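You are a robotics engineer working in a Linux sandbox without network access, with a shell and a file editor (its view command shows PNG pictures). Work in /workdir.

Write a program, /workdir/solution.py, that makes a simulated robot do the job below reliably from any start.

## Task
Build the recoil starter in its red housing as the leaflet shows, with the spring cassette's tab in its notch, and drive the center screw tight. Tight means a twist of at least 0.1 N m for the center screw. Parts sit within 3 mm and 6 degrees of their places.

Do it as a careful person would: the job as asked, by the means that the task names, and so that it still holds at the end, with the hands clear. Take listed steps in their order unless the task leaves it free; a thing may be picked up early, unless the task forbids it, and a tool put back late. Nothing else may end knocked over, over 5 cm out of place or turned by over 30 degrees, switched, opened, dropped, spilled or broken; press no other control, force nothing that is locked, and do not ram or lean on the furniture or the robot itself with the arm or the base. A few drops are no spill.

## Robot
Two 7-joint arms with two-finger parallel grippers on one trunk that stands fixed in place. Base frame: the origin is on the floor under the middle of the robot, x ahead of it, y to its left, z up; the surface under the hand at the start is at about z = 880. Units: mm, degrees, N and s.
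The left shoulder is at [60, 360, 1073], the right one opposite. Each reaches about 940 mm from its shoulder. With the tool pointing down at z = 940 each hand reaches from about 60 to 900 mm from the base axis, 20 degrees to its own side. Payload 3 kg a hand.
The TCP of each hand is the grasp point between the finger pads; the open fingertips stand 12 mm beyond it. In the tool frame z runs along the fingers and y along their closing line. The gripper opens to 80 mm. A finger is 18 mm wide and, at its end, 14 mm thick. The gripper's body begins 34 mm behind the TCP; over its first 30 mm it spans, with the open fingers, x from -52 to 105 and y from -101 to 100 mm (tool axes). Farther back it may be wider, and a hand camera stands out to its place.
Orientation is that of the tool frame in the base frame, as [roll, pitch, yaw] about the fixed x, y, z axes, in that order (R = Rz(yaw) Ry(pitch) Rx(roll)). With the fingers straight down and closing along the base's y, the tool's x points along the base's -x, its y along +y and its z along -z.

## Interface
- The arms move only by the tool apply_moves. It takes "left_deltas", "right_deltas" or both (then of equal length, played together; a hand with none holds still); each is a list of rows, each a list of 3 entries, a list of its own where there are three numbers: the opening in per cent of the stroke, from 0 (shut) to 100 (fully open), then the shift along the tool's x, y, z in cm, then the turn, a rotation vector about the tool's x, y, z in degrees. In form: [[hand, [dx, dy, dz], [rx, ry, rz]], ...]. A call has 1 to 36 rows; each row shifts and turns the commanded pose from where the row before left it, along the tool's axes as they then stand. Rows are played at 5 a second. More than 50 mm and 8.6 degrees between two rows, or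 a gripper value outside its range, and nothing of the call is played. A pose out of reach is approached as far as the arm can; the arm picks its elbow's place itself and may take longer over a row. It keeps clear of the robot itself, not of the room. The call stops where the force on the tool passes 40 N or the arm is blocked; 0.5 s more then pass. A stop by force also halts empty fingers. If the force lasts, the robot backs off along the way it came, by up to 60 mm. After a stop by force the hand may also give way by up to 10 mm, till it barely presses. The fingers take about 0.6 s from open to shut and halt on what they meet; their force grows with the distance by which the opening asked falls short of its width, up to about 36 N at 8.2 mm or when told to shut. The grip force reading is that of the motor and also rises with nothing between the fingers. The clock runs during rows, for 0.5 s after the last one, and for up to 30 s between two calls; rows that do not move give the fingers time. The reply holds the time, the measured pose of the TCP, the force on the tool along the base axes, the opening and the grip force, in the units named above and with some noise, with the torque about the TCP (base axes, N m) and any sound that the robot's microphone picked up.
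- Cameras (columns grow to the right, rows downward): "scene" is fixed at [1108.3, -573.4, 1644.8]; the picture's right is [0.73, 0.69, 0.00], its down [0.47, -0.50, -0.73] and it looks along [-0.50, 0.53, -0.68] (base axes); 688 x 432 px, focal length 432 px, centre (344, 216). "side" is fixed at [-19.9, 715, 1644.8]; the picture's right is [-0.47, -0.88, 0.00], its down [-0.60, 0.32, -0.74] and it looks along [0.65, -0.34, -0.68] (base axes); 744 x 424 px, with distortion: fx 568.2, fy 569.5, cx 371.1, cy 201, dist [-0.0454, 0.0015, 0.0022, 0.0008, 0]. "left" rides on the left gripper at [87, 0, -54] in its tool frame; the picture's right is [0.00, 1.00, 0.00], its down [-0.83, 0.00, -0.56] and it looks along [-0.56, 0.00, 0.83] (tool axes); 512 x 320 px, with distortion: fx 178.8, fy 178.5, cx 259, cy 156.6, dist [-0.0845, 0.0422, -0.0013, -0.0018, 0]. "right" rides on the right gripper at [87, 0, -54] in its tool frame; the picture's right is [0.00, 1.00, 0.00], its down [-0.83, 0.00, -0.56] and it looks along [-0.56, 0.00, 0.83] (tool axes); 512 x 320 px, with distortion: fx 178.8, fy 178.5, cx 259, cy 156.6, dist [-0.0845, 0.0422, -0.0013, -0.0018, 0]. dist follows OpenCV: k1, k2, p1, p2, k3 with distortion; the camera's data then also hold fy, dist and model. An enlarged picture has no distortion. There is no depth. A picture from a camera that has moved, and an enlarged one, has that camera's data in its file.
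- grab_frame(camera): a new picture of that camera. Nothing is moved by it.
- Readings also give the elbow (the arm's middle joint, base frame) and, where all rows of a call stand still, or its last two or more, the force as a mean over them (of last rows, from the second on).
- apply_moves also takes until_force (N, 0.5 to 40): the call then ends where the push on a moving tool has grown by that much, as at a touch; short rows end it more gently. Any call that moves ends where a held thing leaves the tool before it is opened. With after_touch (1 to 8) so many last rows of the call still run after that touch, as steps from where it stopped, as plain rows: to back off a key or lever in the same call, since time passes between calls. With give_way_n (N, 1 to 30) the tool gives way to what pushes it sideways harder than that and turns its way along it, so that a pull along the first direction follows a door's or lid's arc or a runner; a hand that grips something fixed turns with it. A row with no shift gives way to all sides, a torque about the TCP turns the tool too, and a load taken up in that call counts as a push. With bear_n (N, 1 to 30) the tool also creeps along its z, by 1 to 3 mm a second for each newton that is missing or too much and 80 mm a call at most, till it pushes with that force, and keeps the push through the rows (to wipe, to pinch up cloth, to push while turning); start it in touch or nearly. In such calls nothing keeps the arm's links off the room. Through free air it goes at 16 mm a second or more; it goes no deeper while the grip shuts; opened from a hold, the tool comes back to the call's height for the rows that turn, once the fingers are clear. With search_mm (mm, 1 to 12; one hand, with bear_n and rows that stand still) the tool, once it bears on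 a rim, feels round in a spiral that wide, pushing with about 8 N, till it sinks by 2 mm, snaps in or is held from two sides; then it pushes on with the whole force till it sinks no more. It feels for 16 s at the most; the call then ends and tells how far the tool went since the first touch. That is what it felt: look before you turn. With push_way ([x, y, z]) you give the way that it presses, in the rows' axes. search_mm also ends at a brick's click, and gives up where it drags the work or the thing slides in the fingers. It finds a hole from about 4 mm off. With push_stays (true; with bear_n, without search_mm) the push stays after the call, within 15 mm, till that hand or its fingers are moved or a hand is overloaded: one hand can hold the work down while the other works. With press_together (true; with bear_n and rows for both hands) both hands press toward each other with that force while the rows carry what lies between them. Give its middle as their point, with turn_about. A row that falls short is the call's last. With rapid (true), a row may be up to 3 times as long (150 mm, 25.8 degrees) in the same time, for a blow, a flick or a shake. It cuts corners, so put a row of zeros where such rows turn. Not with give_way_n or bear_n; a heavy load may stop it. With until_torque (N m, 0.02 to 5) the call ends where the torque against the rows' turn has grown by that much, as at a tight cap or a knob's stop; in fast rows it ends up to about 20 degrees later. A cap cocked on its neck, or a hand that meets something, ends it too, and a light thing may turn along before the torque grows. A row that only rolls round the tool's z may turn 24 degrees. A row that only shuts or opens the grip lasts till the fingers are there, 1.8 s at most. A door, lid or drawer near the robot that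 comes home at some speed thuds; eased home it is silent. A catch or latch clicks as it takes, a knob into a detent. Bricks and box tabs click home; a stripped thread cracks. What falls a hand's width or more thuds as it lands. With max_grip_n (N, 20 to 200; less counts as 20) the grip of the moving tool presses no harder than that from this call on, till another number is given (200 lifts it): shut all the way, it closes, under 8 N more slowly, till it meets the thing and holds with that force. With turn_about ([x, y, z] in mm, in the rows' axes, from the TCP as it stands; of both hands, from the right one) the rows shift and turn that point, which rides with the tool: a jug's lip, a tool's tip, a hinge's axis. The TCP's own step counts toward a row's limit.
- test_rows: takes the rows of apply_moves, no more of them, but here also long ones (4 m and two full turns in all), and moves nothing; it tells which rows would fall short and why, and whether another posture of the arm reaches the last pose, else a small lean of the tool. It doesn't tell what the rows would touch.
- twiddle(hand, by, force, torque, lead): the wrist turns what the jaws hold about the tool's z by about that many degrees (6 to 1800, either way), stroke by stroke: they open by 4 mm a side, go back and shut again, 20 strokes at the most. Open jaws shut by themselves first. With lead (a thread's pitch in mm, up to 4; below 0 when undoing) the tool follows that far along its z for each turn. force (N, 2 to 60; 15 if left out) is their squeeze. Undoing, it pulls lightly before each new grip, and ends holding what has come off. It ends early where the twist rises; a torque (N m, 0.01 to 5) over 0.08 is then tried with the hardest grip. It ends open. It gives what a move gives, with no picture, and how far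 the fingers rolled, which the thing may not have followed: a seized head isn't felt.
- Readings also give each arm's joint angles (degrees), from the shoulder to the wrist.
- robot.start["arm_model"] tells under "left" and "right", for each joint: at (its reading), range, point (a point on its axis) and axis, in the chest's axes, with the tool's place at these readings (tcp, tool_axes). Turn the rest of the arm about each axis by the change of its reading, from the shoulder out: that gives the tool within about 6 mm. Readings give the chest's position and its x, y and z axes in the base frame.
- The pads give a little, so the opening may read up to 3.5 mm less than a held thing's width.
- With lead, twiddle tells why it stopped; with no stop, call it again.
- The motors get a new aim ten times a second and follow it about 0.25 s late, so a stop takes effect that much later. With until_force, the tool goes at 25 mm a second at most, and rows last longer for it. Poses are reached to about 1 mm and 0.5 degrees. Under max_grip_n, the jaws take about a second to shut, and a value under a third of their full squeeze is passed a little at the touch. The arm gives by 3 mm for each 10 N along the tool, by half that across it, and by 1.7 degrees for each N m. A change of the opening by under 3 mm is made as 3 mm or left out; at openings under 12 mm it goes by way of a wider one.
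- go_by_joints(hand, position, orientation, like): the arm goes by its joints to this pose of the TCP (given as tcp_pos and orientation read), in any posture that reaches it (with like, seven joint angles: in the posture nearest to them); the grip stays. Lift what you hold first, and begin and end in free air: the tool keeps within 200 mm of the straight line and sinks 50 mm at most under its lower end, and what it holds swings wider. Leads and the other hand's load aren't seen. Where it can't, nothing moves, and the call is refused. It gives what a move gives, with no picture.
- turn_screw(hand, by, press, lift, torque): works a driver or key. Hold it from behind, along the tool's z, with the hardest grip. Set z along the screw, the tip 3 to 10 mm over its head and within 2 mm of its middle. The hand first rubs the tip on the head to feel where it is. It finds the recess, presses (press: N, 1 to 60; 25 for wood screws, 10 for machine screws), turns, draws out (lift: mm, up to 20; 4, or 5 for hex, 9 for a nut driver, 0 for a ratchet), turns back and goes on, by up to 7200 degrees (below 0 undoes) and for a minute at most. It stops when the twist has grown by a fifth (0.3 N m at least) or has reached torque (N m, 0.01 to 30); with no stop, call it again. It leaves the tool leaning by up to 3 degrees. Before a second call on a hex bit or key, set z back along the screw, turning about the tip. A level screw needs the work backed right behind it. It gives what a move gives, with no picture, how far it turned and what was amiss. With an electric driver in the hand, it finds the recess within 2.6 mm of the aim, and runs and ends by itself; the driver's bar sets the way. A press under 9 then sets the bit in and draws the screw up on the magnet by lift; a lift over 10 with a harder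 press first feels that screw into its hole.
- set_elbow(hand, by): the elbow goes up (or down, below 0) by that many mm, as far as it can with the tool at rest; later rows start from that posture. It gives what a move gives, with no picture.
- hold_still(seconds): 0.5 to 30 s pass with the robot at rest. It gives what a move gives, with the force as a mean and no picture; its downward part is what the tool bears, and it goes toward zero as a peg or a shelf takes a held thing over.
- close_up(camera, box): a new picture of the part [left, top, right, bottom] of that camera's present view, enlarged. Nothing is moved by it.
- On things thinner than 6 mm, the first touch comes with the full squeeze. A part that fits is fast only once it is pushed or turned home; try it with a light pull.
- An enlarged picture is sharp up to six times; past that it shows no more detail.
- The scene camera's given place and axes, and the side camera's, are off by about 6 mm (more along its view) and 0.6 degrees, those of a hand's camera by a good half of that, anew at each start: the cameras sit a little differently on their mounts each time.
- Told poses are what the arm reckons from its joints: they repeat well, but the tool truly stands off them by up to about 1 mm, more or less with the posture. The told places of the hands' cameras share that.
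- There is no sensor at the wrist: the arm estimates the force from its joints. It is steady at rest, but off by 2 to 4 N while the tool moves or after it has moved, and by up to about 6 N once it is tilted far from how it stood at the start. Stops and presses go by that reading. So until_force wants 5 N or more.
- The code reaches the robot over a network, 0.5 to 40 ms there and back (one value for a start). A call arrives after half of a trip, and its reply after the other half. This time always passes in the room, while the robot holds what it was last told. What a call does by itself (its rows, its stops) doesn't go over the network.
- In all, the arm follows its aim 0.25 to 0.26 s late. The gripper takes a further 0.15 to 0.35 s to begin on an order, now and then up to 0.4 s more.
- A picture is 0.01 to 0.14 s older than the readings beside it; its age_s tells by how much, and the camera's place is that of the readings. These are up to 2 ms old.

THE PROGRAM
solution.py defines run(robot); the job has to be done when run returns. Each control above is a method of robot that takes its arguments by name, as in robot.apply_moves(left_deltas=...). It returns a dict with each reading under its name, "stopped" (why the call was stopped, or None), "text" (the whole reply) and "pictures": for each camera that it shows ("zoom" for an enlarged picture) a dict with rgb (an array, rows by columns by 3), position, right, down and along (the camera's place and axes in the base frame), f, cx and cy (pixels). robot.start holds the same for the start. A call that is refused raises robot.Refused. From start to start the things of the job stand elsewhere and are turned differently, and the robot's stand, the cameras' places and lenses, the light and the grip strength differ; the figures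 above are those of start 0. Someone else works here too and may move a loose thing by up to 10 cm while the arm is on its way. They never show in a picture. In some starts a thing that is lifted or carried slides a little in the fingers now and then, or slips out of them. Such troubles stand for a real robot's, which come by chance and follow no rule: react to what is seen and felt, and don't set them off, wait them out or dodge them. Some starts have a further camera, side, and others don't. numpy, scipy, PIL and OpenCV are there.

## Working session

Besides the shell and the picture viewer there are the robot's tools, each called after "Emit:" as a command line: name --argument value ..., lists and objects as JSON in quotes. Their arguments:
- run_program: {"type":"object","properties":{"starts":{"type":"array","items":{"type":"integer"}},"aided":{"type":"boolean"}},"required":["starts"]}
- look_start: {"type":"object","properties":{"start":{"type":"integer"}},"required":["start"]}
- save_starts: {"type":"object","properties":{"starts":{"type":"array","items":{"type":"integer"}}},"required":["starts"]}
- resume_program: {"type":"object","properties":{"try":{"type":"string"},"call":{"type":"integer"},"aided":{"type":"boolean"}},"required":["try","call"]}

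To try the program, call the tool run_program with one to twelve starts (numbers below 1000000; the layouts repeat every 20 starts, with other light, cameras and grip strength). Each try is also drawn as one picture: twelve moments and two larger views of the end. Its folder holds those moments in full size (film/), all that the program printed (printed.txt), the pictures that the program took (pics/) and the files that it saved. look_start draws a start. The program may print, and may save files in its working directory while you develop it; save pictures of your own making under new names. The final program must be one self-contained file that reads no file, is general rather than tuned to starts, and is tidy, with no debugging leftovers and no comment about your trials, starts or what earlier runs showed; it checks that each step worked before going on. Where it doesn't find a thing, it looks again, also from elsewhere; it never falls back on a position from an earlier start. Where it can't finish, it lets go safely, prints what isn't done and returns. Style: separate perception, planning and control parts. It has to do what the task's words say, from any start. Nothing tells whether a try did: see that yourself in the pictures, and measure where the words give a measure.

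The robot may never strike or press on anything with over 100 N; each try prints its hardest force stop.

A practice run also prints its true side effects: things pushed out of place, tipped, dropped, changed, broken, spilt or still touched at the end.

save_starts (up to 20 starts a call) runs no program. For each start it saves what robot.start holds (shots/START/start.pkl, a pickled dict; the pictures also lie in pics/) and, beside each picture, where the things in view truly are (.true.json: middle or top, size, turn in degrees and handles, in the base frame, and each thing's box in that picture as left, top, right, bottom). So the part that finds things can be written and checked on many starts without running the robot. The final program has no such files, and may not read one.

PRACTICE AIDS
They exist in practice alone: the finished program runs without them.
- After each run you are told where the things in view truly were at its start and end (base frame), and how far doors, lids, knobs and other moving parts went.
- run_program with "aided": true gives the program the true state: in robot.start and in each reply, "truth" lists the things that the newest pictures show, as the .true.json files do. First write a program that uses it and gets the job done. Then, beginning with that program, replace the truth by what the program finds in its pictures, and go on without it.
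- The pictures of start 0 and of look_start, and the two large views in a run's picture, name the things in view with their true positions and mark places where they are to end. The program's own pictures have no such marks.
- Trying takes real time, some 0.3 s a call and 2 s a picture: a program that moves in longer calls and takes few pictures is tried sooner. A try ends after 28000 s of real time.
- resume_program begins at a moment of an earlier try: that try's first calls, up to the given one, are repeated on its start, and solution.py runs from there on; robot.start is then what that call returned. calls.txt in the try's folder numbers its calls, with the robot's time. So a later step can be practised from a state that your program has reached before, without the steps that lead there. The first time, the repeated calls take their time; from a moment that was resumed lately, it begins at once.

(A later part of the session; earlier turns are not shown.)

```bash
cd /workdir && cat dev/src/e_control.py | head -420
```

```text
# ---------------------------------------------------------------------------
# Control: the arms, and the steps of the job
# ---------------------------------------------------------------------------

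ATTEMPTS = 25
LIKELY = 0.3      # a wide view's likeness that is worth a closer look
PLAUSIBLE = 0.42  # the support at which a thing may be what is looked for
DISTINCT = 0.56   # the support that no look-alike reaches
CERTAIN = 0.5     # the support at which a thing that is followed is believed to be there
FAINT = 0.35      # below this support, it is not where it was expected
ASIDES = (-55, 55)
OUT_OF_REACH = 'out of reach'
PECKS = np.vstack([np.zeros(3), 0.7 * heading(np.array([0, 120, 240])), 1.3 * heading(np.array([60, 180, 300]))])


class Setback(Exception):
    """Something went wrong that another attempt may mend."""


class Unfinished(Exception):
    """The job cannot go on."""


class Body:
    """The robot, with the newest of each of its readings."""

    def __init__(self, robot):
        self.robot, self.readings = robot, dict(robot.start)

    def call(self, control, **arguments):
        try:
            reply = getattr(self.robot, control)(**arguments)
        except self.robot.Refused as refusal:
            raise Setback(f'{control} was refused: {refusal}') from refusal
        self.readings.update(reply)
        return reply


@dataclass
class Hold:
    """What a hand holds: its pose in the tool frame, the opening on it, and where it came from."""
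    item: Item
    frame: np.ndarray
    opening: float
    source: np.ndarray


class Arm:
    """One arm with its gripper and its camera."""

    def __init__(self, body, side):
        self.body, self.side = body, side
        self.lens = body.robot.start['pictures'][side]
        self.told_mount = inverse(self.pose) @ camera_pose(self.lens)
        self.mount, self.white = self.told_mount, None
        self.aim, self.gap, self.hold = self.pose, self.opening, None

    def reading(self, name):
        return self.body.readings[f'{self.side}_{name}']

    @property
    def pose(self):
        turn = Rotation.from_euler('xyz', self.reading('orientation'), degrees=True)
        return pose(self.reading('tcp_pos'), turn.as_rotvec(degrees=True))

    @property
    def opening(self):
        return self.reading('opening')

    def row(self, shift=(0, 0, 0), turn=(0, 0, 0)):
        return [float(min(100, 100 * self.gap / FULL_OPENING)), [float(v) / 10 for v in shift], [float(v) for v in turn]]

    def play(self, rows, end=None, **options):
        """Plays rows that lead to this end and tells why they stopped, if they did; a lost load is a setback."""
        reply = self.body.call('apply_moves', **{f'{self.side}_deltas': rows}, **options)
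        end = self.aim if end is None else end
        short, off = OUT_OF_REACH in reply['text'], max(difference(end, self.pose)) > 4
        stopped = reply['stopped'] or (OUT_OF_REACH if short and off else None)
        self.aim = self.pose if stopped or short or off or 'bear_n' in options else end
        if self.hold and (self.opening < self.hold.opening - 4 or 'left the tool' in (stopped or '')):
            item, self.hold = self.hold.item, None
            item.pose = None
            item.whereabouts = origin(self.pose)
            raise Setback(f'the {item.part.name} slipped out of the fingers')
        return stopped

    def move(self, *tools, step=40.0, swing=8.0, **options):
        """Goes through these tool poses in straight lines; the step and the swing are per row."""
        while tools:
            tools = [tool for leg in zip((self.aim, *tools), tools) for tool in between(*leg, step, swing)]
            chunk, tools = tools[:36], tools[36:]
            changes = [inverse(start) @ end for start, end in zip((self.aim, *chunk), chunk)]
            stopped = self.play([self.row(origin(change), turn_of(change)) for change in changes], chunk[-1], **options)
            if stopped:
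                return stopped
        return None

    def shift(self, offset, **options):
        return self.move(shifted(self.aim, offset), **options)

    def rise(self, height):
        """Goes straight up by this much, however hard the tool was pushed down before."""
        tool = shifted(self.pose, height * UP)
        for _ in range(3):
            if origin(self.pose)[2] < origin(tool)[2] - 4:
                self.move(tool, step=2)

    def settle(self, tool, point=FINGERTIP * UP):
        """Goes to a pose and works off the error at one point of the tool.

        Each correction comes with a small rise, which frees the joints' friction.
        """
        if self.move(tool, step=5, until_force=15):
            self.shift(5 * UP)
            raise Setback(f'the {self.side} hand met something')
        for _ in range(5):
            miss, turn = point_in(tool, point) - point_in(self.pose, point), turn_of(tool @ inverse(self.pose))
            if length(miss[:2]) < 0.25 and abs(miss[2]) < 0.6 and length(turn) < 0.6:
                break
            better = shifted(turned(self.aim, 0.7 * turn * (length(turn) > 0.3), point_in(self.aim, point)), 0.7 * miss)
            self.move(shifted(better, 3 * UP), better)
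        if difference(self.pose, tool)[0] > 3:
            raise Setback(f'the {self.side} hand did not get to its place')
        self.aim = tool

    def grip(self, gap, **options):
        """Opens or shuts the fingers and waits till they stand still."""
        self.gap = gap
        for _ in range(4):
            before = self.opening
            self.play([self.row()] * 3, **options)
            if abs(self.opening - before) < 0.3 or abs(self.opening - gap) < 1:
                break

    def pause(self):
        """Stands still for a moment, and so notices a lost load."""
        self.play([self.row()])

    def release(self, gap):
        self.hold = None
        self.grip(gap)

    def twiddle(self, turns, lead):
        """Turns what stands between the fingers; tells whether it became too hard."""
        reply = self.body.call('twiddle', hand=self.side, by=float(360 * turns), lead=lead, force=15)
        self.aim, self.gap = self.pose, self.opening
        return 'too hard' in reply['text']

    @property
    def torque(self):
        """The twist on the hand about the vertical."""
        return self.reading('moment')[2]

    def picture(self, point, radius):
        """An enlarged picture of what is round a point."""
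        local = point_in(inverse(self.pose @ self.mount), point)
        flat = np.clip(local[:2] / max(local[2], 20), -1.3, 1.3)
        k1, k2 = self.lens.get('dist', (0, 0))[:2]
        centre = [self.lens['cx'], self.lens['cy']] + self.lens['f'] * flat * (1 + k1 * flat @ flat + k2 * (flat @ flat) ** 2)
        size = np.array(self.lens['rgb'].shape[1::-1])
        half = size / 2 * np.clip(2 * radius * self.lens['f'] * np.hypot(1, flat[1]) / max(local[2], 20) / size[1], 1 / 6, 1)
        centre = np.clip(centre, half, size - half)
        box = [int(round(value)) for value in (*(centre - half), *(centre + half))]
        return self.body.call('close_up', camera=self.side, box=box)['pictures']['zoom']

    @property
    def fingers(self):
        """The fingers, as things that block a view."""
        return [(finger_shape(self.opening), self.pose @ FINGER_AXES)]

    def view(self, point, radius):
        picture = self.picture(point, radius)
        return View(picture, camera_pose(picture) @ inverse(self.told_mount) @ self.mount, self.white, self.fingers)

    def calibrate(self):
        """Learns from the fingers how the camera sits; tells whether they showed well."""
        pictures, openings = [], []
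        for gap, sides in ((76, (-44, 44)), (18, (0,))):
            self.grip(gap)
            pictures += [self.picture(point_in(self.pose, (0, side, 2)), 16.5) for side in sides]
            openings += [self.opening] * len(sides)
        self.mount, self.white, support = calibrate(pictures, openings, self.told_mount)
        self.gap = FULL_OPENING
        return support > CERTAIN


class Crew:
    """Both arms, on routes over the kit and out of each other's way."""

    def __init__(self, robot):
        self.body, self.bench = Body(robot), Bench()
        self.planner = Planner(robot.start, self.bench)
        self.arms = {side: Arm(self.body, side) for side in self.planner.reach}

    def reach(self, arm):
        return self.planner.reach[arm.side]

    def other(self, arm):
        return next(other for other in self.arms.values() if other is not arm)

    def nearer(self, point):
        return self.arms[self.planner.nearer_arm(point)]

    def cross(self, arm, tool):
        """Rises, crosses over to a tool pose and sinks to it; tells why it stopped, if it did."""
        load = placed(arm.hold.frame, arm.hold.item.part.shape.hull) if arm.hold else np.zeros((0, 3))
        route = self.reach(arm).route(arm.aim, tool, self.bench.top + 10, load)
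        pace = {'step': 25, 'swing': 5} if arm.hold else {}
        for leg, options in ((route[:1], {'step': 15}), (route[1:-1], pace), (route[-1:], {'step': 10})):
            stopped = sum(difference(arm.aim, leg[-1])) > 1.5 and arm.move(*leg, **options)
            if stopped:
                return stopped
        return None

    def travel(self, arm, tool, alone=True):
        """Goes to a tool pose; where the arm falls short, it draws in and goes on from there."""
        if alone:
            self.park(self.other(arm))
        for _ in range(3):
            stopped = self.cross(arm, tool)
            if stopped != OUT_OF_REACH:
                break
            arm.move(self.reach(arm).within(shifted(arm.aim, 10 * UP), 30), step=10)
        if stopped:
            arm.shift(30 * UP, step=5)
            raise Setback(f'the {arm.side} hand was stopped on its way')

    def park(self, arm):
        place = self.planner.parking(arm.side)
        if difference(arm.aim, place)[0] > 30:
            self.travel(arm, place, alone=False)


class Scout:
    """Moves the cameras about, and keeps the bench's poses up to date."""

    def __init__(self, crew):
        self.crew, self.bench, self.planner = crew, crew.bench, crew.planner

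    def calibrate(self):
        for arm in self.crew.arms.values():
            for yaw, lean in ((0, -30), (40, -10), (-40, -10)):
                self.crew.travel(arm, pointing_down(origin(self.planner.parking(arm.side)), yaw, lean), alone=False)
                if arm.calibrate():
                    break

    def views(self, arm, point, radii, height=CLEAR_HEIGHT + FINGERTIP, asides=ASIDES):
        """Views of a point, of each radius, from each side."""
        views = []
        for aside in np.subtract(asides, self.planner.beyond(point, SIDE_ROOM - np.ptp(asides) / 2)):
            self.crew.travel(arm, self.crew.reach(arm).viewpoint(point, self.bench.level + height, aside))
            views += [arm.view(point, radius) for radius in radii]
        return views

    def overview(self, spot):
        return self.views(self.crew.nearer(spot), spot, [130], LOOKOUT_HEIGHT, [0])[0]

    def examine(self, item, frame, tidy):
        """Has a close look at what seems to be the item in this pose."""
        part, middle = item.part, point_in(frame, item.part.shape.middle)
        views = self.views(self.crew.nearer(middle), middle, [min(part.shape.radius + 15, 115)])
        found = identify(part, tidy, views, frame, self.bench.besides(item), self.bench.ground)
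        if part is HOUSING:
            found.pose = oriented_housing(views, found.pose)
        if any(length(mirage - middle) < part.shape.radius + 20 for mirage in item.mirages):
            found.support -= 0.15
        return found

    def pick_out(self, item, views, tidy):
        """Examines what looks most like the item in these wide views; returns the best fit."""
        bench, best = self.bench, Fit(None, 0.0)
        guesses = [pair for view in views for pair in guess(item.part, tidy, view, bench.table, bench.besides(item), bench.ground)
                   if pair[1] > LIKELY and self.planner.in_reach(origin(pair[0]))]
        for frame, _ in sorted(guesses, key=lambda pair: -pair[1])[:6]:
            with suppress(Setback):
                best = max(best, self.examine(item, frame, tidy))
            if best.support > DISTINCT:
                break
        return best

    def search(self, item, spots, tidy=False):
        """Looks over these spots until the item is found; the longer that takes, the less support will do."""
        item.pose, best = None, Fit(None, 0.0)
        for count, spot in enumerate(spots):
            with suppress(Setback):
                best = max(best, self.pick_out(item, [self.overview(spot)], tidy))
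            if best.support > max(DISTINCT - 0.025 * count, PLAUSIBLE):
                item.pose = best.pose
                return
        trouble, item.mirages = Setback if item.mirages else Unfinished, []
        raise trouble(f'the {item.part.name} is nowhere to be seen')

    def locate(self, item):
        """Finds the item where it was last seen, or else round about."""
        if item.pose is not None:
            item.whereabouts = item.middle
            found = self.examine(item, item.pose, item.untouched)
            stayed = length(point_in(found.pose, item.part.shape.middle) - item.middle) < 4
            if found.support > (PLAUSIBLE if stayed else DISTINCT):
                item.pose = found.pose
                return
        self.search(item, self.planner.lookouts(origin(self.bench.housing.pose) if item.whereabouts is None else item.whereabouts))

    def survey(self):
        """Finds the housing, and then what lies beside it, from large to small."""
        picture = self.crew.body.robot.start['pictures']['scene']
        hints = guess(HOUSING, True, View(picture, camera_pose(picture), np.full(3, 200)), TABLE_HEIGHT, [], [])
        spots = [origin(frame) for frame, _ in hints if self.planner.in_reach(origin(frame))]
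        self.search(self.bench.housing, spots[:2] + self.planner.lookouts(self.planner.straight_ahead), True)
        views = [self.overview(origin(self.bench.housing.pose) + side * 200 * Y) for side in (1, -1)]
        for item in sorted(self.bench.items[1:], key=lambda item: -item.part.shape.radius):
            found = self.pick_out(item, views, True)
            item.pose = found.pose if found.support > PLAUSIBLE else None
        self.bench.share_out_pawls()

    def refit_base(self, item, views, frame):
        """Measures what the item sits on or is to sit on, with the item in this pose."""
        base, others = item.base, [*self.bench.besides(item.base, item), (item.part.shape, frame)]
        found = track(base.part.shape, views, levelled(base.pose), others, (1.5, 1.5, 0.3, 1.5 * bool(base.part.period)))
        if found.support > FAINT:
            self.bench.update_assembly(base, found.pose)

    def inspect(self, item):
        """Measures an item that was put on its seat, and what it sits on; tells whether it showed there."""
        part, housing, views = item.part, self.bench.housing, []
        for aside in ASIDES:
            pair = self.views(self.crew.nearer(item.middle), item.middle, (part.shape.radius + 10, 88), asides=[aside])
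            align(pair, HOUSING.shape, housing.pose, self.bench.besides(housing))
            views += pair
        if item.base is not housing:
            self.refit_base(item, views, item.pose)
        others = self.bench.besides(item)
        found = track(part.at_rest(item.pose), views, item.pose, others, (1.5, 2, 2, 3 * bool(part.period)))
        found = respun(part, views, found, others)
        item.pose = found.pose
        return found.support > CERTAIN

    def measure_held(self, arm, views, slack):
        item = arm.hold.item
        found = track(item.part.shape, views, arm.pose @ arm.hold.frame, self.bench.besides(item), slack)
        if found.support > FAINT:
            arm.hold.frame = inverse(arm.pose) @ found.pose

    def measure_fit(self, arm):
        """With an item held over its seat, measures both."""
        item = arm.hold.item
        frame = arm.pose @ arm.hold.frame
        views = [arm.view(origin(frame), max(item.part.shape.radius + 8, 22)),
                 arm.view(item.base.middle * [1, 1, 0] + origin(item.goal(frame)) * UP, min(item.base.part.shape.radius + 5, 85))]
        self.measure_held(arm, views, (1.2, 1, 2, 2 * (item.part.period > 0)))
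        self.refit_base(item, views, arm.pose @ arm.hold.frame)

    def measure_bit(self, arm):
        """With the other hand's camera, measures the held driver's tip against the screw's head."""
        helper, plate, screw = self.crew.other(arm), self.bench.plate, self.bench.screw
        frame, views = arm.pose @ arm.hold.frame, []
        for tool in self.planner.side_views(helper.side, screw.middle):
            self.crew.travel(helper, tool, alone=False)
            views.append(helper.view(origin(frame) + 8 * UP, 38))
            align(views[-1:], PLATE.shape, plate.pose, [(SCREW.standing, screw.pose)])
            align(views[-1:], SCREW.standing, screw.pose, [], 0.3)
        bit = track(DRIVER.shape, views, frame, [], (4, 2, 1.5, 0))
        if bit.support < FAINT:
            raise Setback('the bit does not show over the screw')
        pads = point_in(frame, DRIVING_JAW.point)
        frame = turned(frame, swing(origin(frame) - pads, origin(bit.pose) - pads), pads)
        arm.hold.frame = inverse(arm.pose) @ moved_to(frame, origin(bit.pose))


class Builder:
    """The steps of the job."""

    def __init__(self, robot):
        self.crew = Crew(robot)
        self.bench, self.planner, self.scout = self.crew.bench, self.crew.planner, Scout(self.crew)

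    def steps(self):
        """What is to be done, in order: its name and the method that does it."""
        return [('find the kit', self.find_kit),
                *((f'fit the {item.part.name}', partial(self.fit, item)) for item in self.bench.steps),
                ('run the screw in', self.run_in),
                ('drive the screw tight', self.tighten),
                ('put the screwdriver back', self.put_driver_back)]

    def persist(self, step):
        for _ in range(ATTEMPTS):
            try:
                return step()
            except Setback as setback:
                print(f'Trying again: {setback}.')
                self.let_go()
        raise Unfinished('too many attempts went wrong')

    def let_go(self):
        """Puts back whatever a hand still holds or, failing that, lays it down where the hand is."""
        for arm in self.crew.arms.values():
            with suppress(Setback):
                if arm.hold:
                    self.set_down(arm, arm.hold.source)
            with suppress(Setback):
                if arm.hold:
                    arm.shift((self.bench.table - lowest(arm.hold.item.part.shape, arm.pose @ arm.hold.frame)) * UP,
                              step=3, until_force=6)
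                    self.release(arm)

    def withdraw(self):
        self.let_go()
        for arm in self.crew.arms.values():
            with suppress(Setback):
                self.crew.park(arm)

    def find_kit(self):
        self.scout.calibrate()
        self.scout.survey()

    def close_on(self, arm, item, frame, plan, away, others):
        """From a short way off: a last look at the item, then the fingers go round it and shut.
```

```bash
cd /workdir && sed -n 418,650p dev/src/e_control.py
```

```text
    def close_on(self, arm, item, frame, plan, away, others):
        """From a short way off: a last look at the item, then the fingers go round it and shut.

        Returns the item's pose as seen.
        """
        part = item.part
        views = [arm.view(point_in(frame, part.shape.middle), min(part.shape.radius + 10, 100))]
        seen = track(part.at_rest(frame), views, frame, others, (1.2, 0.7, 0.5, 2 * (part.period > 0)))
        if seen.support < FAINT or difference(seen.pose, frame)[0] > 6 + part.shape.radius / 25:
            item.mirages.append(point_in(frame, part.shape.middle))
            raise Setback(f'the {part.name} is no longer where it was')
        tool = seen.pose @ plan.grasp
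        item.refused.append(tool)
        arm.settle(shifted(tool, 14 * away))
        stopped = arm.move(tool, step=2, until_force=8)
        if not stopped or difference(arm.pose, tool)[0] < 3:
            if stopped:
                arm.shift(away)
            arm.grip(0, max_grip_n=part.grip)
            if -plan.shrink < arm.opening - plan.width < 2:
                item.refused, item.mirages = [], []
                return seen.pose
            arm.grip(plan.width + SPARE)
        arm.shift(15 * away, step=4)
        raise Setback(f'the fingers did not get a hold on the {part.name}')

    def take(self, item, plan):
        """Picks the item up as planned; returns the arm."""
        arm = self.crew.arms[plan.side]
        arm.gap, away = plan.width + SPARE, way_out(item.pose @ plan.grasp)
        self.crew.travel(arm, shifted(item.pose @ plan.grasp, APPROACH * away))
        frame = self.close_on(arm, item, item.pose, plan, away, self.bench.besides(item))
        arm.hold = Hold(item, inverse(arm.pose) @ frame, arm.opening, frame)
        item.pose, item.seated, item.home = None, False, frame if item.home is None else item.home
        arm.shift(16 * UP, step=4)
        return arm

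    def pass_on(self, giver, plan):
        """Holds the item out for the other hand, which takes it over; returns that arm."""
        hold, taker, onward = giver.hold, self.crew.other(giver), plan.onward
        shape = hold.item.part.shape
        self.crew.travel(giver, plan.goal @ inverse(hold.frame))
        self.scout.measure_held(giver, [giver.view(point_in(plan.goal, shape.middle), shape.radius + 10)], (1.2, 1.2, 3, 3))
        frame = giver.pose @ hold.frame
        tool, taker.gap = frame @ onward.grasp, onward.width + SPARE
        self.crew.travel(taker, tool @ pose(-STAND_OFF * UP), alone=False)
        try:
            taker.move(tool @ pose(-APPROACH * UP), step=12)
            giver.pause()
            frame = self.close_on(taker, hold.item, frame, onward, -axis(tool), giver.fingers)
        except Setback:
            taker.move(tool @ pose(-STAND_OFF * UP), step=12)
            raise
        upright = moved_to(onward.goal, origin(hold.source))
        upright = shifted(upright, (lowest(shape, hold.source) - lowest(shape, upright)) * UP)
        taker.hold = Hold(hold.item, inverse(taker.pose) @ frame, taker.opening, upright)
        giver.release(plan.width + SPARE)
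        giver.move(giver.aim @ pose(-20 * UP), step=4)
        giver.move(giver.aim @ pose(-STAND_OFF * UP), step=15)
        return taker

    def release(self, arm):
        """Opens a little and rises off the item."""
        item = arm.hold.item
        item.pose, item.refused = arm.pose @ arm.hold.frame, []
        arm.release(arm.hold.opening + 7)
        arm.shift(15 * UP, step=4)

    def set_down(self, arm, frame):
        tool = frame @ inverse(arm.hold.frame)
        self.crew.travel(arm, shifted(tool, 18 * UP))
        arm.settle(shifted(tool, 14 * UP))
        arm.move(shifted(tool, -4 * UP), step=2, until_force=6)
        self.release(arm)

    def lay_out(self, item):
        """Lays the item out in the open; tells whether there was a way to."""
        astray = item is self.bench.driver and item.home is not None and not item.at_home()
        plan = astray and self.planner.homing(item) or self.planner.removal(item)
        if plan:
            self.set_down(self.take(item, plan), plan.goal)
        return plan is not None

    def push_clear(self, item):
        """Pushes the item toward the open with shut fingers; tells whether there was a way to."""
        plan = self.planner.nudge(item)
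        if plan is None:
            return False
        arm, start = self.crew.arms[plan.side], item.pose @ plan.grasp
        arm.gap = plan.width
        self.crew.travel(arm, shifted(start, APPROACH * UP))
        arm.settle(shifted(start, 14 * UP))
        if arm.move(start, step=2, until_force=8):
            arm.shift(UP)
        arm.move(plan.goal @ plan.grasp, step=3, until_force=10)
        arm.shift(15 * UP, step=4)
        item.pose, item.whereabouts, item.refused = None, origin(plan.goal), []
        return True

    def fetch(self, item, planning):
        """Finds the item and picks it up, after moving it if it lies badly; returns the arm and the plan."""
        for _ in range(4):
            self.scout.locate(item)
            if len(item.refused) > 2 and self.push_clear(item):
                continue
            plan = planning(item)
            if plan:
                return self.take(item, plan), plan
            if not (self.lay_out(item) or self.push_clear(item)):
                raise Unfinished(f'the {item.part.name} cannot be taken as it lies')
        raise Setback(f'the {item.part.name} still lies badly')

    def push_home(self, arm, goal):
        """Pushes the held item down, afresh from where it catches while that helps; returns how proud it stays."""
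        heights = [origin(arm.pose @ arm.hold.frame)[2] - origin(goal)[2]]
        for _ in range(3):
            stopped = arm.shift(-(heights[-1] + 3.5) * UP, step=1.5, until_force=8)
            heights.append(origin(arm.pose @ arm.hold.frame)[2] - origin(goal)[2])
            if not stopped or heights[-1] < 2 or heights[-2] - heights[-1] < 4:
                break
        return heights[-1]

    def insert(self, arm, goal):
        """Lines the held item up over its seat and pushes it home."""
        item = arm.hold.item
        self.crew.travel(arm, shifted(goal @ inverse(arm.hold.frame), (item.part.entry + 7) * UP))
        for count, peck in enumerate(PECKS):
            self.scout.measure_fit(arm)
            goal = item.goal(arm.pose @ arm.hold.frame)
            tool = shifted(goal @ inverse(arm.hold.frame), peck)
            arm.settle(shifted(tool, (item.part.entry + 3) * UP), origin(arm.hold.frame))
            proud = self.push_home(arm, goal)
            if proud < min(0.55 * item.part.entry, 2 + count / 2):
                arm.move(shifted(item.goal(goal, exact=True) @ inverse(arm.hold.frame), max(proud, 0) * UP), step=1)
                return
            arm.move(shifted(tool, (item.part.entry + 7) * UP), step=4)
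        raise Setback(f'the {item.part.name} does not go in')

    def fit(self, item):
        """Brings one part to its seat and checks that it sits there."""
        arm, plan = self.fetch(item, self.planner.delivery)
        if plan.onward:
            arm, plan = self.pass_on(arm, plan), plan.onward
        self.insert(arm, plan.goal)
        self.release(arm)
        item.seated = True
        item.seated = self.scout.inspect(item) and item.sits()
        if not item.seated:
            raise Setback(f'the {item.part.name} does not sit in its place')

    def run_in(self):
        """Turns the screw down with the fingers."""
        arm = self.crew.nearer(self.bench.screw.middle)
        for _ in range(8):
            arm.gap = SCREW.jaws[0].width + SPARE
            self.crew.travel(arm, shifted(self.planner.over_screw(arm.side), 14 * UP))
            self.scout.refit_base(self.bench.screw, [arm.view(self.bench.plate.middle, 32)], self.bench.screw.pose)
            left, tool = self.bench.thread_left, self.planner.over_screw(arm.side)
            arm.settle(shifted(tool, 7 * UP))
            arm.move(tool, step=2, until_force=8)
            hard = arm.twiddle(min(left / PITCH + 0.7, 2.7), PITCH)
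            arm.shift(12 * UP, step=4)
            self.bench.screw.pose = shifted(self.bench.screw.pose, -min(left, 2.7 * PITCH) * UP)
            if not self.scout.inspect(self.bench.screw):
                raise Setback('the screw does not show in its hole')
            if self.bench.thread_left < (1.0 if hard else 0.3):
                return
        raise Unfinished('the screw does not run in')

    def tighten(self):
        arm, plan = self.fetch(self.bench.driver, lambda driver: self.planner.driving(driver.pose))
        for _ in range(8):
            self.stand_on_screw(arm, plan.goal)
            if self.stroke(arm):
                self.crew.park(self.crew.other(arm))
                return
        raise Setback('the screw does not get tight')

    def stand_on_screw(self, arm, goal):
        """Sets the held driver upright, with its tip on the middle of the screw's head."""
        self.crew.travel(arm, shifted(goal @ inverse(arm.hold.frame), 14 * UP), alone=False)
        for _ in range(4):
            self.scout.measure_bit(arm)
            miss = origin(goal) - origin(arm.pose @ arm.hold.frame)
            arm.settle(shifted(goal @ inverse(arm.hold.frame), 5 * UP), origin(arm.hold.frame))
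            if length(miss[:2]) < 1.2:
                break
        arm.shift(-12 * UP, step=1, until_force=6)

    def stroke(self, arm):
        """Turns the driver on under a light push and lifts it off; tells whether the screw was tight."""
        tip, down = origin(arm.hold.frame).tolist(), (-UP @ arm.pose[:3, :3]).tolist()

        def turn(angle):
            rows = [arm.row(turn=np.multiply(down, angle / 4))] * 4 + [arm.row()] * 2
            arm.play(rows, turn_about=tip, bear_n=10, push_way=down)
            return arm.torque

        idle = loaded = turn(0)
        for _ in range(round(STROKE / 6)):
            loaded = turn(6)
            if loaded > idle + 2.2 * TIGHT:
                break
        turn(-6)
        arm.rise(15)
        return loaded - arm.torque > TIGHT

    def put_driver_back(self):
        driver = self.bench.driver
        self.let_go()
        for _ in range(3):
            self.scout.locate(driver)
            if driver.at_home():
                return
            arm, plan = self.fetch(driver, self.planner.homing)
            self.set_down(arm, plan.goal)
        raise Unfinished('the screwdriver does not stay in its place')


def run(robot):
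    builder = Builder(robot)
    steps = builder.steps()
    try:
        while steps:
            builder.persist(steps[0][1])
            del steps[0]
        print('The starter is built and its screw is tight.')
    except Unfinished as reason:
        print(f'Stopped: {reason}. Not done: {", ".join(name for name, _ in steps)}.')
    finally:
        builder.withdraw()
```

```bash
cd /workdir && cat dev/src/d_plan.py
```

```text
# ---------------------------------------------------------------------------
# Planning: what is where, and which poses the hands take
# ---------------------------------------------------------------------------

TABLE_HEIGHT = 880.0
LOOKOUT_HEIGHT = 170.0   # of the TCP over the board, for searching
CLEAR_HEIGHT = 80.0      # over the board, an empty hand passes all of the kit
SIDE_ROOM = 280.0        # a looking hand keeps within this to either side of the housing, and so over the board
CROSSING = 150.0         # a hand goes this far into the other one's half at most
SPARE = 8.0              # the open fingers are this much wider than what they take
APPROACH = 28.0          # from this far off a grasp gets its last look
STAND_OFF = 110.0        # from this far off a hand goes straight to the other one
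STROKE = 96.0            # the driver's turn at one go
TIGHT = 0.35             # the twist that the screw is seen to bear in the end
LEANS = [*range(-180, -30, 10), *range(-30, 30, 5), *range(30, 180, 10)]
PAD_SPOTS = lattice((0, -3, 3, -6, 6), (2.5, 4, 5.5, 8))  # off the pad's middle line, and back from its tip


@dataclass(eq=False)
class Item:
    """One thing on the bench: its seat on another thing, and where it was last seen."""
    part: Part
    base: object = None
    seat: np.ndarray = None
    pose: np.ndarray = None
    seated: bool = False
    home: np.ndarray = None         # where it was first taken from
    whereabouts: np.ndarray = None  # where to begin searching when it is not at its pose
    refused: list = field(default_factory=list)  # tool poses from which it could not be taken
    mirages: list = field(default_factory=list)  # places where it seemed to be, but did not show to the hand that came for it

    @property
    def untouched(self):
        return self.home is None and not self.refused

    @property
    def middle(self):
        return point_in(self.pose, self.part.shape.middle)

    def goal(self, like, exact=False):
        """Its seated pose; of equivalent ones, the one nearest to the given pose.

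        The exact one is where it would be if its base sat just right, too.
        """
        base = self.base
        goal = (base.goal(base.pose) if exact and base.base else base.pose) @ self.seat
        spin = azimuth((inverse(goal) @ levelled(like))[:3, 0])
        period = self.part.period
        return goal @ spun(round(spin / period) * period if period else spin)

    def at_home(self):
        away = length(self.middle - point_in(self.home, self.part.shape.middle))
        return away < 20 and angle_between(axis(self.pose), axis(self.home)) < 12

    def sits(self):
        if self.base is None:
            return True
        goal = self.goal(self.pose)
        away = length(self.middle - point_in(goal, self.part.shape.middle))
        return away < 2 and difference(goal, self.pose)[1] < 4 and self.base.sits()


class Bench:
    """The things of the job, in the leaflet's order."""

    def __init__(self):
        self.housing = Item(HOUSING, seated=True)
        self.cassette = Item(CASSETTE, self.housing, pose(5 * UP))
        self.reel = Item(REEL, self.housing, pose(15 * UP))
        self.collar = Item(COLLAR, self.housing, pose(38 * UP))
        self.pawls = [Item(PAWL, self.reel, spun(spin) @ pose([*-PAWL_HOLE, 22.75])) for spin in (0, 180)]
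        self.plate = Item(PLATE, self.housing, pose(48 * UP))
        self.screw = Item(SCREW, self.plate, pose(3 * UP))
        self.driver = Item(DRIVER)
        self.steps = [self.cassette, self.reel, self.collar, *self.pawls, self.plate, self.screw]
        self.items = [self.housing, *self.steps, self.driver]

    @property
    def level(self):
        """The height of the board."""
        return TABLE_HEIGHT if self.housing.pose is None else origin(self.housing.pose)[2]

    @property
    def table(self):
        return self.level - BOARD_THICKNESS * (self.housing.pose is not None)

    @property
    def top(self):
        """The height of what is built so far."""
        return max((origin(item.pose)[2] + item.part.shape.hull[:, 2].max() for item in self.items
                    if item.seated and item.pose is not None), default=self.level + CLEAR_HEIGHT)

    @property
    def ground(self):
        """The shapes and poses of the board and the table, once the housing has shown where they are."""
        return [] if self.housing.pose is None else [(shape, levelled(self.housing.pose)) for shape in (JOB_BOARD, TABLE)]

    @property
    def thread_left(self):
        """The gap between the screw's head and the plate."""
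        return max(0.0, origin(self.screw.pose)[2] + HEAD_UNDERSIDE - origin(self.plate.pose)[2] - PLATE_TOP)

    def share_out_pawls(self):
        """The pawl nearer to the housing goes in first."""
        poses = sorted((pawl.pose for pawl in self.pawls),
                       key=lambda frame: np.inf if frame is None else difference(frame, self.housing.pose)[0])
        for pawl, frame in zip(self.pawls, poses):
            pawl.pose = frame

    def besides(self, *left_out):
        """The shapes and poses of the known things, but for these."""
        return [(item.part.shape, item.pose) for item in self.items if item.pose is not None and item not in left_out]

    def update_assembly(self, item, frame):
        """Takes a new pose of one seated thing; the others shift with it."""
        shift = origin(frame) - origin(item.pose)
        for other in self.items:
            if other.seated:
                other.pose = shifted(other.pose, shift)
        item.pose = frame


class Reach:
    """What one arm can reach, from the robot's own model of it."""

    def __init__(self, start, side):
        model = start['arm_model'][side]
        joints, pointing = np.array(model['point']), np.array(model['tool_axes'])[2]
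        wrist = joints[4] - model['tcp']
        self.shoulder = np.array(start['chest position']) + joints[0] @ np.array(start['chest axes'])
        self.side = np.sign(joints[0][1])
        self.span = length(joints[3] - joints[0]) + length(joints[4] - joints[3])
        self.wrist_back, self.wrist_aside = abs(wrist @ pointing), length(np.cross(wrist, pointing))
        self.sense = np.sign(np.dot(model['axis'][6], pointing))
        self.limits = model['range'][6]

    def _flange(self, position, pointing):
        """From the shoulder to the back of the hand, and its direction across the hand."""
        arm = position - self.wrist_back * pointing - self.shoulder
        return arm, unit(arm - np.sum(arm * pointing, -1, keepdims=True) * pointing)

    def margin(self, tools):
        """How much farther the arm could stretch."""
        arm, outward = self._flange(origin(tools), axis(tools))
        return self.span - length(arm - self.wrist_aside * outward)

    def twist(self, tools):
        """About what the last joint reads."""
        outward = self._flange(origin(tools), axis(tools))[1]
        across = np.einsum('...i,...ij->...j', outward, tools[..., :3, :3]) * [-1, 1, 0]
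        return wrapped(self.sense * azimuth(across), np.mean(self.limits))

    def tool(self, position, pointing, twist):
        outward = self._flange(position, pointing)[1]
        x = -heading(self.sense * twist)[:2] @ [outward, np.cross(pointing, outward)]
        frame = pose(position)
        frame[:3, :3] = np.column_stack([x, np.cross(pointing, x), pointing])
        return frame

    def strain(self, tools, rise=0.0):
        """A cost of holding the tool so and of rising from there; infinite out of reach."""
        margin = np.minimum(self.margin(tools), self.margin(shifted(tools, rise * UP)))
        twist = self.twist(tools)
        cost = (np.maximum(14 - margin, 0) / 8) ** 2 + (twist / 130) ** 2
        own_side = origin(tools)[..., 1] * self.side > -CROSSING
        return np.where((margin > 2) & own_side & (twist > self.limits[0] + 2) & (twist < self.limits[1] - 2), cost, np.inf)

    def within(self, tool, margin=3):
        """The tool pose, drawn toward the shoulder until it is in reach."""
        while self.margin(tool) < margin:
            tool = shifted(tool, unit(self.shoulder - origin(tool)) * [2, 2, 0])
        return tool

    def viewpoint(self, point, height, aside=0.0):
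        """A tool pose at this height from which the camera sees the point clear of the fingers."""
        yaw = azimuth(point - self.shoulder)
        position = np.array([*point[:2], height]) + heading(yaw + 90) * aside
        return self.within(pointing_down(position, yaw - aside / 3))

    def route(self, start, end, floor, load=np.zeros((0, 3))):
        """Poses from start to end on which the hand and its load stay above the floor and the wrist unwinds."""
        points = np.vstack([finger_points(FULL_OPENING), PALM_POINTS, load])
        twists = self.twist(start), self.twist(end)
        count = int(max(difference(start, end)[0] / 60, abs(twists[1] - twists[0]) / 24, angle_between(axis(start), axis(end)) / 12)) + 1
        route = []
        for share in np.linspace(0, 1, count + 1):
            position, pointing, twist = ((1 - share) * a + share * b for a, b in
                                         ((origin(start), origin(end)), (axis(start), axis(end)), twists))
            tool = self.tool(position, unit(pointing), twist)
            tool = shifted(tool, max(0, floor - placed(tool, points)[:, 2].min()) * UP)
            route.append(self.within(tool, 20 if 0 < share < 1 else 3))
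        return route + [end]


def clearance(tools, points, things, floor=-np.inf):
    """For each tool pose, the least gap of its points."""
    batches = (tools[first:first + 200] for first in range(0, len(tools), 200))
    return np.concatenate([[], *(gaps(placed(batch, points), things, floor).min(1) for batch in batches)])


def way_out(tools):
    """The steepest way up that leads along the pads."""
    closing = tools[..., :3, 1]
    return unit(UP - closing[..., 2:] * closing)


def crowding(first, second, widths):
    """For pairs of grasps on one part, a cost of the hands being so near each other; infinite if they touch."""
    costs = 0
    for relative, (own, other) in ((inverse(first) @ second, widths), (inverse(second) @ first, widths[::-1])):
        hand = [(PALM, np.eye(4)), (finger_shape(own), FINGER_AXES)]
        fingers = clearance(relative, np.vstack([finger_points(other), finger_points(other + SPARE)]), hand)
        palm = clearance(relative, PALM_POINTS, hand)
        costs += np.where((fingers > 1) & (palm > 6), (np.maximum(4 - fingers, 0) / 1.4) ** 2, np.inf)
    return costs


class Grasps:
    """Grasps of one width on a part: a table of tool poses in the part's frame, and what each costs.

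    If they go all round, each row is the one before it, turned on about the part's axis.
    """

    def __init__(self, part, width, tools, costs, all_round=False):
        self.width, self.tools, self.costs, self.all_round = width, tools, costs, all_round
        self.fingers, self.palm = (clearance(tools.reshape(-1, 4, 4), points, [(part.shape, np.eye(4))]).reshape(tools.shape[:2])
                                   for points in (finger_points(width + 6), PALM_POINTS))

    def costs_at(self, frame, things, floor, spare, steepest, wanted):
        """A cost for each wanted grasp with the part in this pose; infinite where the hand has no room."""
        tools = frame @ self.tools
        tilts = angle_between(axis(tools), -UP)
        fingers, palm = np.where(wanted & (tilts <= steepest), self.fingers, 0), self.palm.copy()
        for room, points, height in ((fingers, finger_points(self.width + spare), 0), (palm, PALM_POINTS, 0),
                                     (fingers, finger_points(self.width), 0), (fingers, finger_points(self.width + spare), 12)):
            can = (fingers > 0.2) & (palm > 4)
            room[can] = np.minimum(room[can], clearance(shifted(tools[can], height * way_out(tools[can])), points, things, floor))
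        overhang = (tools[..., 0, :3] @ PALM_POINTS.T).max(-1)
        cramped = (np.maximum(3 - fingers, 0) / 1.4) ** 2 + ((10 - palm) / 4) ** 2 + (np.maximum(overhang - 60, 0) / 50) ** 2
        return np.where((fingers > 0.2) & (palm > 4), self.costs + (tilts / 12) ** 2 + cramped, np.inf)


@cache
def jaw_grasps(part, jaw):
    """All grasps by one jaw of a part."""
    closings = heading(np.arange(0, 360, 15)) if jaw.direction is None else np.outer((1, -1), jaw.direction)
    pointing = X if abs(closings[0, 2]) > 0.9 else -UP
    square = pose(np.tile(jaw.point, (len(closings), 1)))
    square[:, :3, :3] = np.stack(np.broadcast_arrays(np.cross(closings, pointing), closings, pointing), -1)
    lean, offset, depth = np.array([(lean, *spot) for lean in LEANS if abs(lean) <= jaw.lean for spot in PAD_SPOTS]).T
    tools = square[:, None] @ pose(turn=np.outer(lean, Y)) @ pose(np.outer(offset, X) + np.outer(depth - FINGERTIP, UP))
    costs = jaw.cost + ((8 - depth) / 3.5) ** 2 + (offset / 3.5) ** 2
    return Grasps(part, jaw.width, tools, costs, jaw.direction is None)


def firm_grasps(part):
    return [jaw_grasps(part, jaw) for jaw in part.jaws]


def makeshift_grasps(part, frame):
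    """Pinches from above on whatever of the part comes between the pads, good enough to move it aside."""
    leans = pose(turn=[lean for lean in lattice(*[range(-45, 46, 15)] * 2, (0,)) if length(lean) < 48])
    turns = inverse(frame) @ (leans[:, None] @ pointing_down(0 * UP, np.arange(0, 360, 15))).reshape(-1, 4, 4)
    turns = moved_to(turns, part.shape.middle)
    body = placed(inverse(turns), part.shape.hull)
    x, y, z = np.moveaxis(body, -1, 0).copy()
    found = []
    for offset, depth in lattice(np.linspace(-1, 1, 11) * (part.shape.radius + 2), (3.5, 5.5, 8, 12, 18, 24)):
        aside = np.abs(x - offset)
        tip = np.min(z, 1, where=aside < 8.7, initial=1e3) + depth
        rim, ends, spots, slips = np.maximum(aside - 8.7, z - tip[:, None]), [], [], []
        for across in (y, -y):
            ends.append(np.max(across, 1, where=rim < 0, initial=-1e3))
            slips.append(ends[-1] - np.max(across, 1, where=rim < -1.5, initial=-2e3))
            touching = (rim < 0) & (across > ends[-1][:, None] - 0.8)
            spots.append(np.einsum('ij,ijk->ik', touching, body) / (touching.sum(1)[:, None] + 1e-9))
        tools = turns @ pose(np.column_stack([offset + 0 * tip, (ends[0] - ends[1]) / 2, tip - FINGERTIP]))
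        costs = (12 + (angle_between(spots[0] - spots[1], Y) / 10) ** 2 + 10 * np.max(slips, 0) ** 2
                 + (offset / 15) ** 2 + 12 / depth)
        found.append((tools, costs, np.ceil((ends[0] + ends[1]) / 3) * 3))
    tools, costs, widths = map(np.concatenate, zip(*found))
    good = (costs < 60) & (widths > 3) & (widths <= FULL_OPENING - SPARE)
    return [Grasps(part, width, tools[None, good & (widths == width)], costs[good & (widths == width)])
            for width in np.unique(widths[good])]


@dataclass
class Choice:
    """What some grasps cost one arm, with the part in one pose; a round part may be spun for them."""
    side: str
    grasps: Grasps
    costs: np.ndarray
    spins: np.ndarray

    @property
    def possible(self):
        return np.isfinite(self.costs)


@dataclass
class Transfer:
    """How a part gets from where it is to a goal: by which arm, held how, and let go in which pose."""
    side: str
    grasp: np.ndarray
    width: float
    goal: np.ndarray
    cost: float
    onward: object = None  # how the other hand goes on with it from that goal
    shrink: float = 4      # by how much the fingers may shut farther than the width


def cheapest(options):
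    return min((option for option in options if np.isfinite(option.cost)), key=lambda option: option.cost, default=None)


class Planner:
    def __init__(self, start, bench):
        self.bench = bench
        self.reach = {side: Reach(start, side) for side in ('left', 'right')}

    def nearer_arm(self, point):
        return min(self.reach, key=lambda side: length(point - self.reach[side].shoulder))

    def beyond(self, point, room):
        """By how much the point lies farther to the left, or below 0 to the right, than this from the housing."""
        aside = point[1] - (0 if self.bench.housing.pose is None else origin(self.bench.housing.pose)[1])
        return aside - np.clip(aside, -room, room)

    def in_reach(self, point):
        return (point[0] > 300 and abs(self.beyond(point, SIDE_ROOM)) < 170
                and any(reach.margin(pointing_down(point)) > -40 for reach in self.reach.values()))

    @property
    def straight_ahead(self):
        return np.mean([reach.shoulder + 0.9 * reach.span * X for reach in self.reach.values()], 0)

    @property
    def open_spot(self):
        """A place on the table, before the board, where both hands have room."""
        return np.array([origin(self.bench.housing.pose)[0] - 225, self.straight_ahead[1], self.bench.table])

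    def parking(self, side):
        reach = self.reach[side]
        return pointing_down([reach.shoulder[0] + 470, reach.shoulder[1] - reach.side * 50, self.bench.level + 200])

    def lookouts(self, centre):
        """Places over which to search, from the centre outward, as far as an arm gets."""
        spots = np.array([*centre[:2], self.bench.level]) + lattice((0, -150, -300), (0, -190, 190, -380, 380, -570, 570), (0,))
        spots = [spot for spot in spots if spot[0] > 350 and abs(self.beyond(spot, SIDE_ROOM)) < 130]
        return sorted(spots, key=lambda spot: length((spot - centre)[:2]))

    def obstacles(self, item):
        return self.bench.besides(item) + [(shape, levelled(self.bench.housing.pose)) for shape in (JOB_BOARD, KEEP_OUT)]

    def floor_under(self, item, frame):
        return min(self.bench.level, lowest(item.part.at_rest(frame), frame))

    def choices(self, item, grasps, frame, spare, steepest, rise, wanted=True):
        """For each arm that can, what it costs to hold the item by these grasps in this pose and to rise from there."""
        strains = {side: reach.strain(frame @ grasps.tools, rise) for side, reach in self.reach.items()}
        wanted = wanted & np.isfinite(list(strains.values())).any(0)
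        costs = grasps.costs_at(frame, self.obstacles(item), self.floor_under(item, frame), spare, steepest, wanted)
        choices = [Choice(side, grasps, costs + strain, np.zeros(costs.shape)) for side, strain in strains.items()]
        return [choice for choice in choices if choice.possible.any()]

    def takings(self, item, kinds, frame):
        """The choices for taking the item from this pose; what has failed before costs more."""
        choices = [choice for grasps in kinds for choice in self.choices(item, grasps, frame, SPARE, 48, APPROACH)]
        for choice, tool in itertools.product(choices, item.refused):
            distance, angle = difference(tool, (frame @ choice.grasps.tools).reshape(-1, 4, 4))
            choice.costs += 6 * np.exp(-(distance / 4) ** 2 - (angle / 25) ** 2).reshape(choice.costs.shape)
        return choices

    def leavings(self, item, goal, steepest):
        """The choices for leaving the item at the goal."""
        rise = max(self.bench.top + 8 - lowest(item.part.shape, goal), 15)
        choices = [choice for grasps in firm_grasps(item.part) for choice in self.choices(item, grasps, goal, 5, steepest, rise)]
        for choice in choices:
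            if item.part.period == 0 and choice.grasps.all_round:
                costs = choice.costs
                choice.spins = (costs.argmin(0) - np.arange(len(costs))[:, None]) * 360 / len(costs)
                choice.costs = np.broadcast_to(costs.min(0), costs.shape)
        return choices

    @staticmethod
    def transfer(takings, leavings, goal):
        """The best way for one hand to bring an item to the goal, if there is one."""
        options = []
        for taking, leaving in itertools.product(takings, leavings):
            if (taking.side, taking.grasps) == (leaving.side, leaving.grasps):
                costs, grasps = taking.costs + leaving.costs, taking.grasps
                best = np.unravel_index(costs.argmin(), costs.shape)
                options.append(Transfer(taking.side, grasps.tools[best], grasps.width, goal @ spun(leaving.spins[best]), costs[best]))
        return cheapest(options)

    def meeting(self, grasps):
        """The best pose for a part that both hands hold by these grasps, over the open spot, and its cost."""
        across = swing(axis(grasps['right']) - axis(grasps['left']), Y)
        frames = pose(self.open_spot * [1, 1, 0], np.outer(np.arange(0, 360, 10), Y)) @ pose(turn=across)
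        depths = np.min([placed(frames @ grasp, PALM_POINTS)[..., 2].min(1) for grasp in grasps.values()], 0)
        frames = shifted(frames, np.outer(self.bench.level + 30 - np.minimum(depths, -30), UP))
        costs = -depths / 50
        for side, grasp in grasps.items():
            reach, tools = self.reach[side], frames @ grasp
            costs += reach.strain(tools) + (angle_between(axis(tools), -UP) / 40) ** 2
            costs += ((reach.twist(tools) - np.mean(reach.limits)) / 110) ** 6
        return frames[costs.argmin()], costs.min()

    def relay(self, takings, leavings, goal):
        """The best way for one hand to take an item and pass it to the other, if there is one."""
        options = []
        for first, second in itertools.product(takings, leavings):
            if first.side == second.side:
                continue
            gives, takes = first.grasps.tools[first.possible], second.grasps.tools[second.possible]
            costs = first.costs[first.possible][:, None] + second.costs[second.possible]
            costs[axis(gives) @ axis(takes).T > -0.25] = np.inf
            i, k = np.divmod(np.argsort(costs, axis=None)[:min(4000, np.isfinite(costs).sum())], len(takes))
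            costs = costs[i, k] + crowding(gives[i], takes[k], (first.grasps.width, second.grasps.width))
            for best in np.argsort(costs)[:min(40, np.isfinite(costs).sum())]:
                give, take, spin = gives[i[best]], takes[k[best]], second.spins[second.possible][k[best]]
                frame, cost = self.meeting({first.side: give, second.side: take})
                options.append(Transfer(first.side, give, first.grasps.width, frame, cost + costs[best],
                                        Transfer(second.side, take, second.grasps.width, goal @ spun(spin), 0)))
        return cheapest(options)

    def delivery(self, item):
        """How the item gets to its seat: by one hand if that is easy, else from hand to hand."""
        goal = item.goal(item.pose)
        choices = self.takings(item, firm_grasps(item.part), item.pose), self.leavings(item, goal, 30)
        direct = self.transfer(*choices, goal)
        return direct if direct and direct.cost < 35 else self.relay(*choices, goal) or direct

    def homing(self, item):
        """The best way for one hand to lay the item back where it came from, if there is one."""
        takings = self.takings(item, firm_grasps(item.part), item.pose)
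        return self.transfer(takings, self.leavings(item, item.home, 48), item.home)

    def removal(self, item):
        """The best way to lay the item on the open spot so that it comes to rest there, if there is one."""
        part, options = item.part, []
        takings = self.takings(item, firm_grasps(part) + makeshift_grasps(part, item.pose), item.pose)
        limit = min((taking.costs.min() for taking in takings), default=0) + 25
        turns = [(0 * UP, 60)]
        for (rank, rest), tilt in itertools.product(enumerate(part.bare_rests), (0, 15, 30)):
            turn = swing(item.pose[:3, :3] @ rest, UP)
            turns.append((turn - unit(turn) * min(tilt, length(turn)), 5 * rank + tilt / 3))
        for (turn, drawback), yaw in itertools.product(turns, range(30, 360, 60)):
            frame = spun(yaw) @ pose(turn=turn) @ item.pose
            goal = shifted(frame, self.open_spot - [*point_in(frame, part.shape.middle)[:2], lowest(part.shape, frame)])
            if part is DRIVER and self.driving(goal) is None:
                drawback += 50
            for taking in (taking for taking in takings if taking.costs.min() < limit):
                option = self.transfer([taking], self.choices(item, taking.grasps, goal, 5, 48, 50, taking.costs < limit), goal)
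                if option:
                    options.append(replace(option, cost=option.cost + drawback, shrink=option.width - 2.5))
        return cheapest(options)

    def nudge(self, item):
        """The best straight push with shut fingers that brings the item into the open, if there is one."""
        things, floor = self.obstacles(item), lowest(item.part.shape, item.pose)
        pitfalls = [(REEL_GAP, self.bench.housing.pose)] * self.bench.reel.seated
        body, hand = placed(item.pose, item.part.shape.hull[::5]), np.vstack([finger_points(0), PALM_POINTS])
        surroundings = item.middle + np.vstack([heading(np.arange(0, 360, 20)) * radius for radius in range(12, 48, 5)])
        runs, options = np.arange(0, 81, 4), []
        for bearing in range(0, 360, 15):
            way, shifts = heading(bearing), pose(np.outer(runs, heading(bearing)))
            blocked = np.mean(gaps(placed(shifts, body), things + pitfalls) < -1, 1)
            cramped = np.mean(gaps(placed(shifts, surroundings), things) < 0, 1)
            drawback = (400 * np.maximum.accumulate(blocked) + 100 * (blocked + cramped) + runs / 60
                        + length(item.middle + origin(shifts) - self.open_spot) / 15)
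            for turn, aside, height in itertools.product(range(0, 360, 90), (0, -5, 5, -10, 10), (1.5, 6)):
                tool = pointing_down([*item.middle[:2], floor + FINGERTIP + height] + aside * heading(bearing + 90), bearing + turn)
                tool = shifted(tool, way * ((body @ way).min() - (placed(tool, hand[hand[:, 2] > 0]) @ way).max() - 2))
                clear = clearance(shifts @ tool, hand, things, self.bench.table) > 0.8
                for side, reach in self.reach.items():
                    costs = np.maximum.accumulate(np.where(clear, reach.strain(shifts @ tool, 20), np.inf))
                    costs += np.maximum(20 - reach.margin(shifts @ pointing_down(item.middle)), 0) / 4
                    costs = np.where(runs > 10, costs + drawback + (aside / 3) ** 2 + 2 * height, np.inf)
                    options.append(Transfer(side, inverse(item.pose) @ tool, 0, shifts[costs.argmin()] @ item.pose, costs.min()))
        return cheapest(options)

    def over_screw(self, side):
        """The upright tool pose whose fingertips go round the screw's head."""
        head = point_in(self.bench.screw.pose, (HEAD_UNDERSIDE + 1.3) * UP)
        return pointing_down(head + FINGERTIP * UP, azimuth(head - self.reach[side].shoulder))

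    def driving(self, frame):
        """The best way to take the driver from this pose and stand it on the screw, at the start of a stroke."""
        head, options = point_in(self.bench.screw.pose, HEAD_TOP * UP), []
        for taking in self.takings(self.bench.driver, [jaw_grasps(DRIVER, DRIVING_JAW)], frame):
            reach, costs = self.reach[taking.side], taking.costs
            grasp = taking.grasps.tools[np.unravel_index(costs.argmin(), costs.shape)]
            yaw = azimuth(head - reach.shoulder) - 15 * reach.side + STROKE / 2
            goal = pose(head) @ spun(yaw - azimuth(axis(grasp)))
            strain = reach.strain(goal @ spun([0, -STROKE]) @ grasp, 20).sum()
            options.append(Transfer(taking.side, grasp, DRIVING_JAW.width, goal, costs.min() + strain))
        return cheapest(options)

    def side_views(self, side, point):
        """Two tool poses from which a hand sees a point that the other hand stands over."""
        reach = self.reach[side]
        bearings = azimuth(reach.shoulder - point) - reach.side * np.array([15, 52])
        return [reach.within(pointing_down(point + heading(bearing) * away + 80 * UP, bearing + 180, 12))
                for bearing, away in zip(bearings, (160, 190))]
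```

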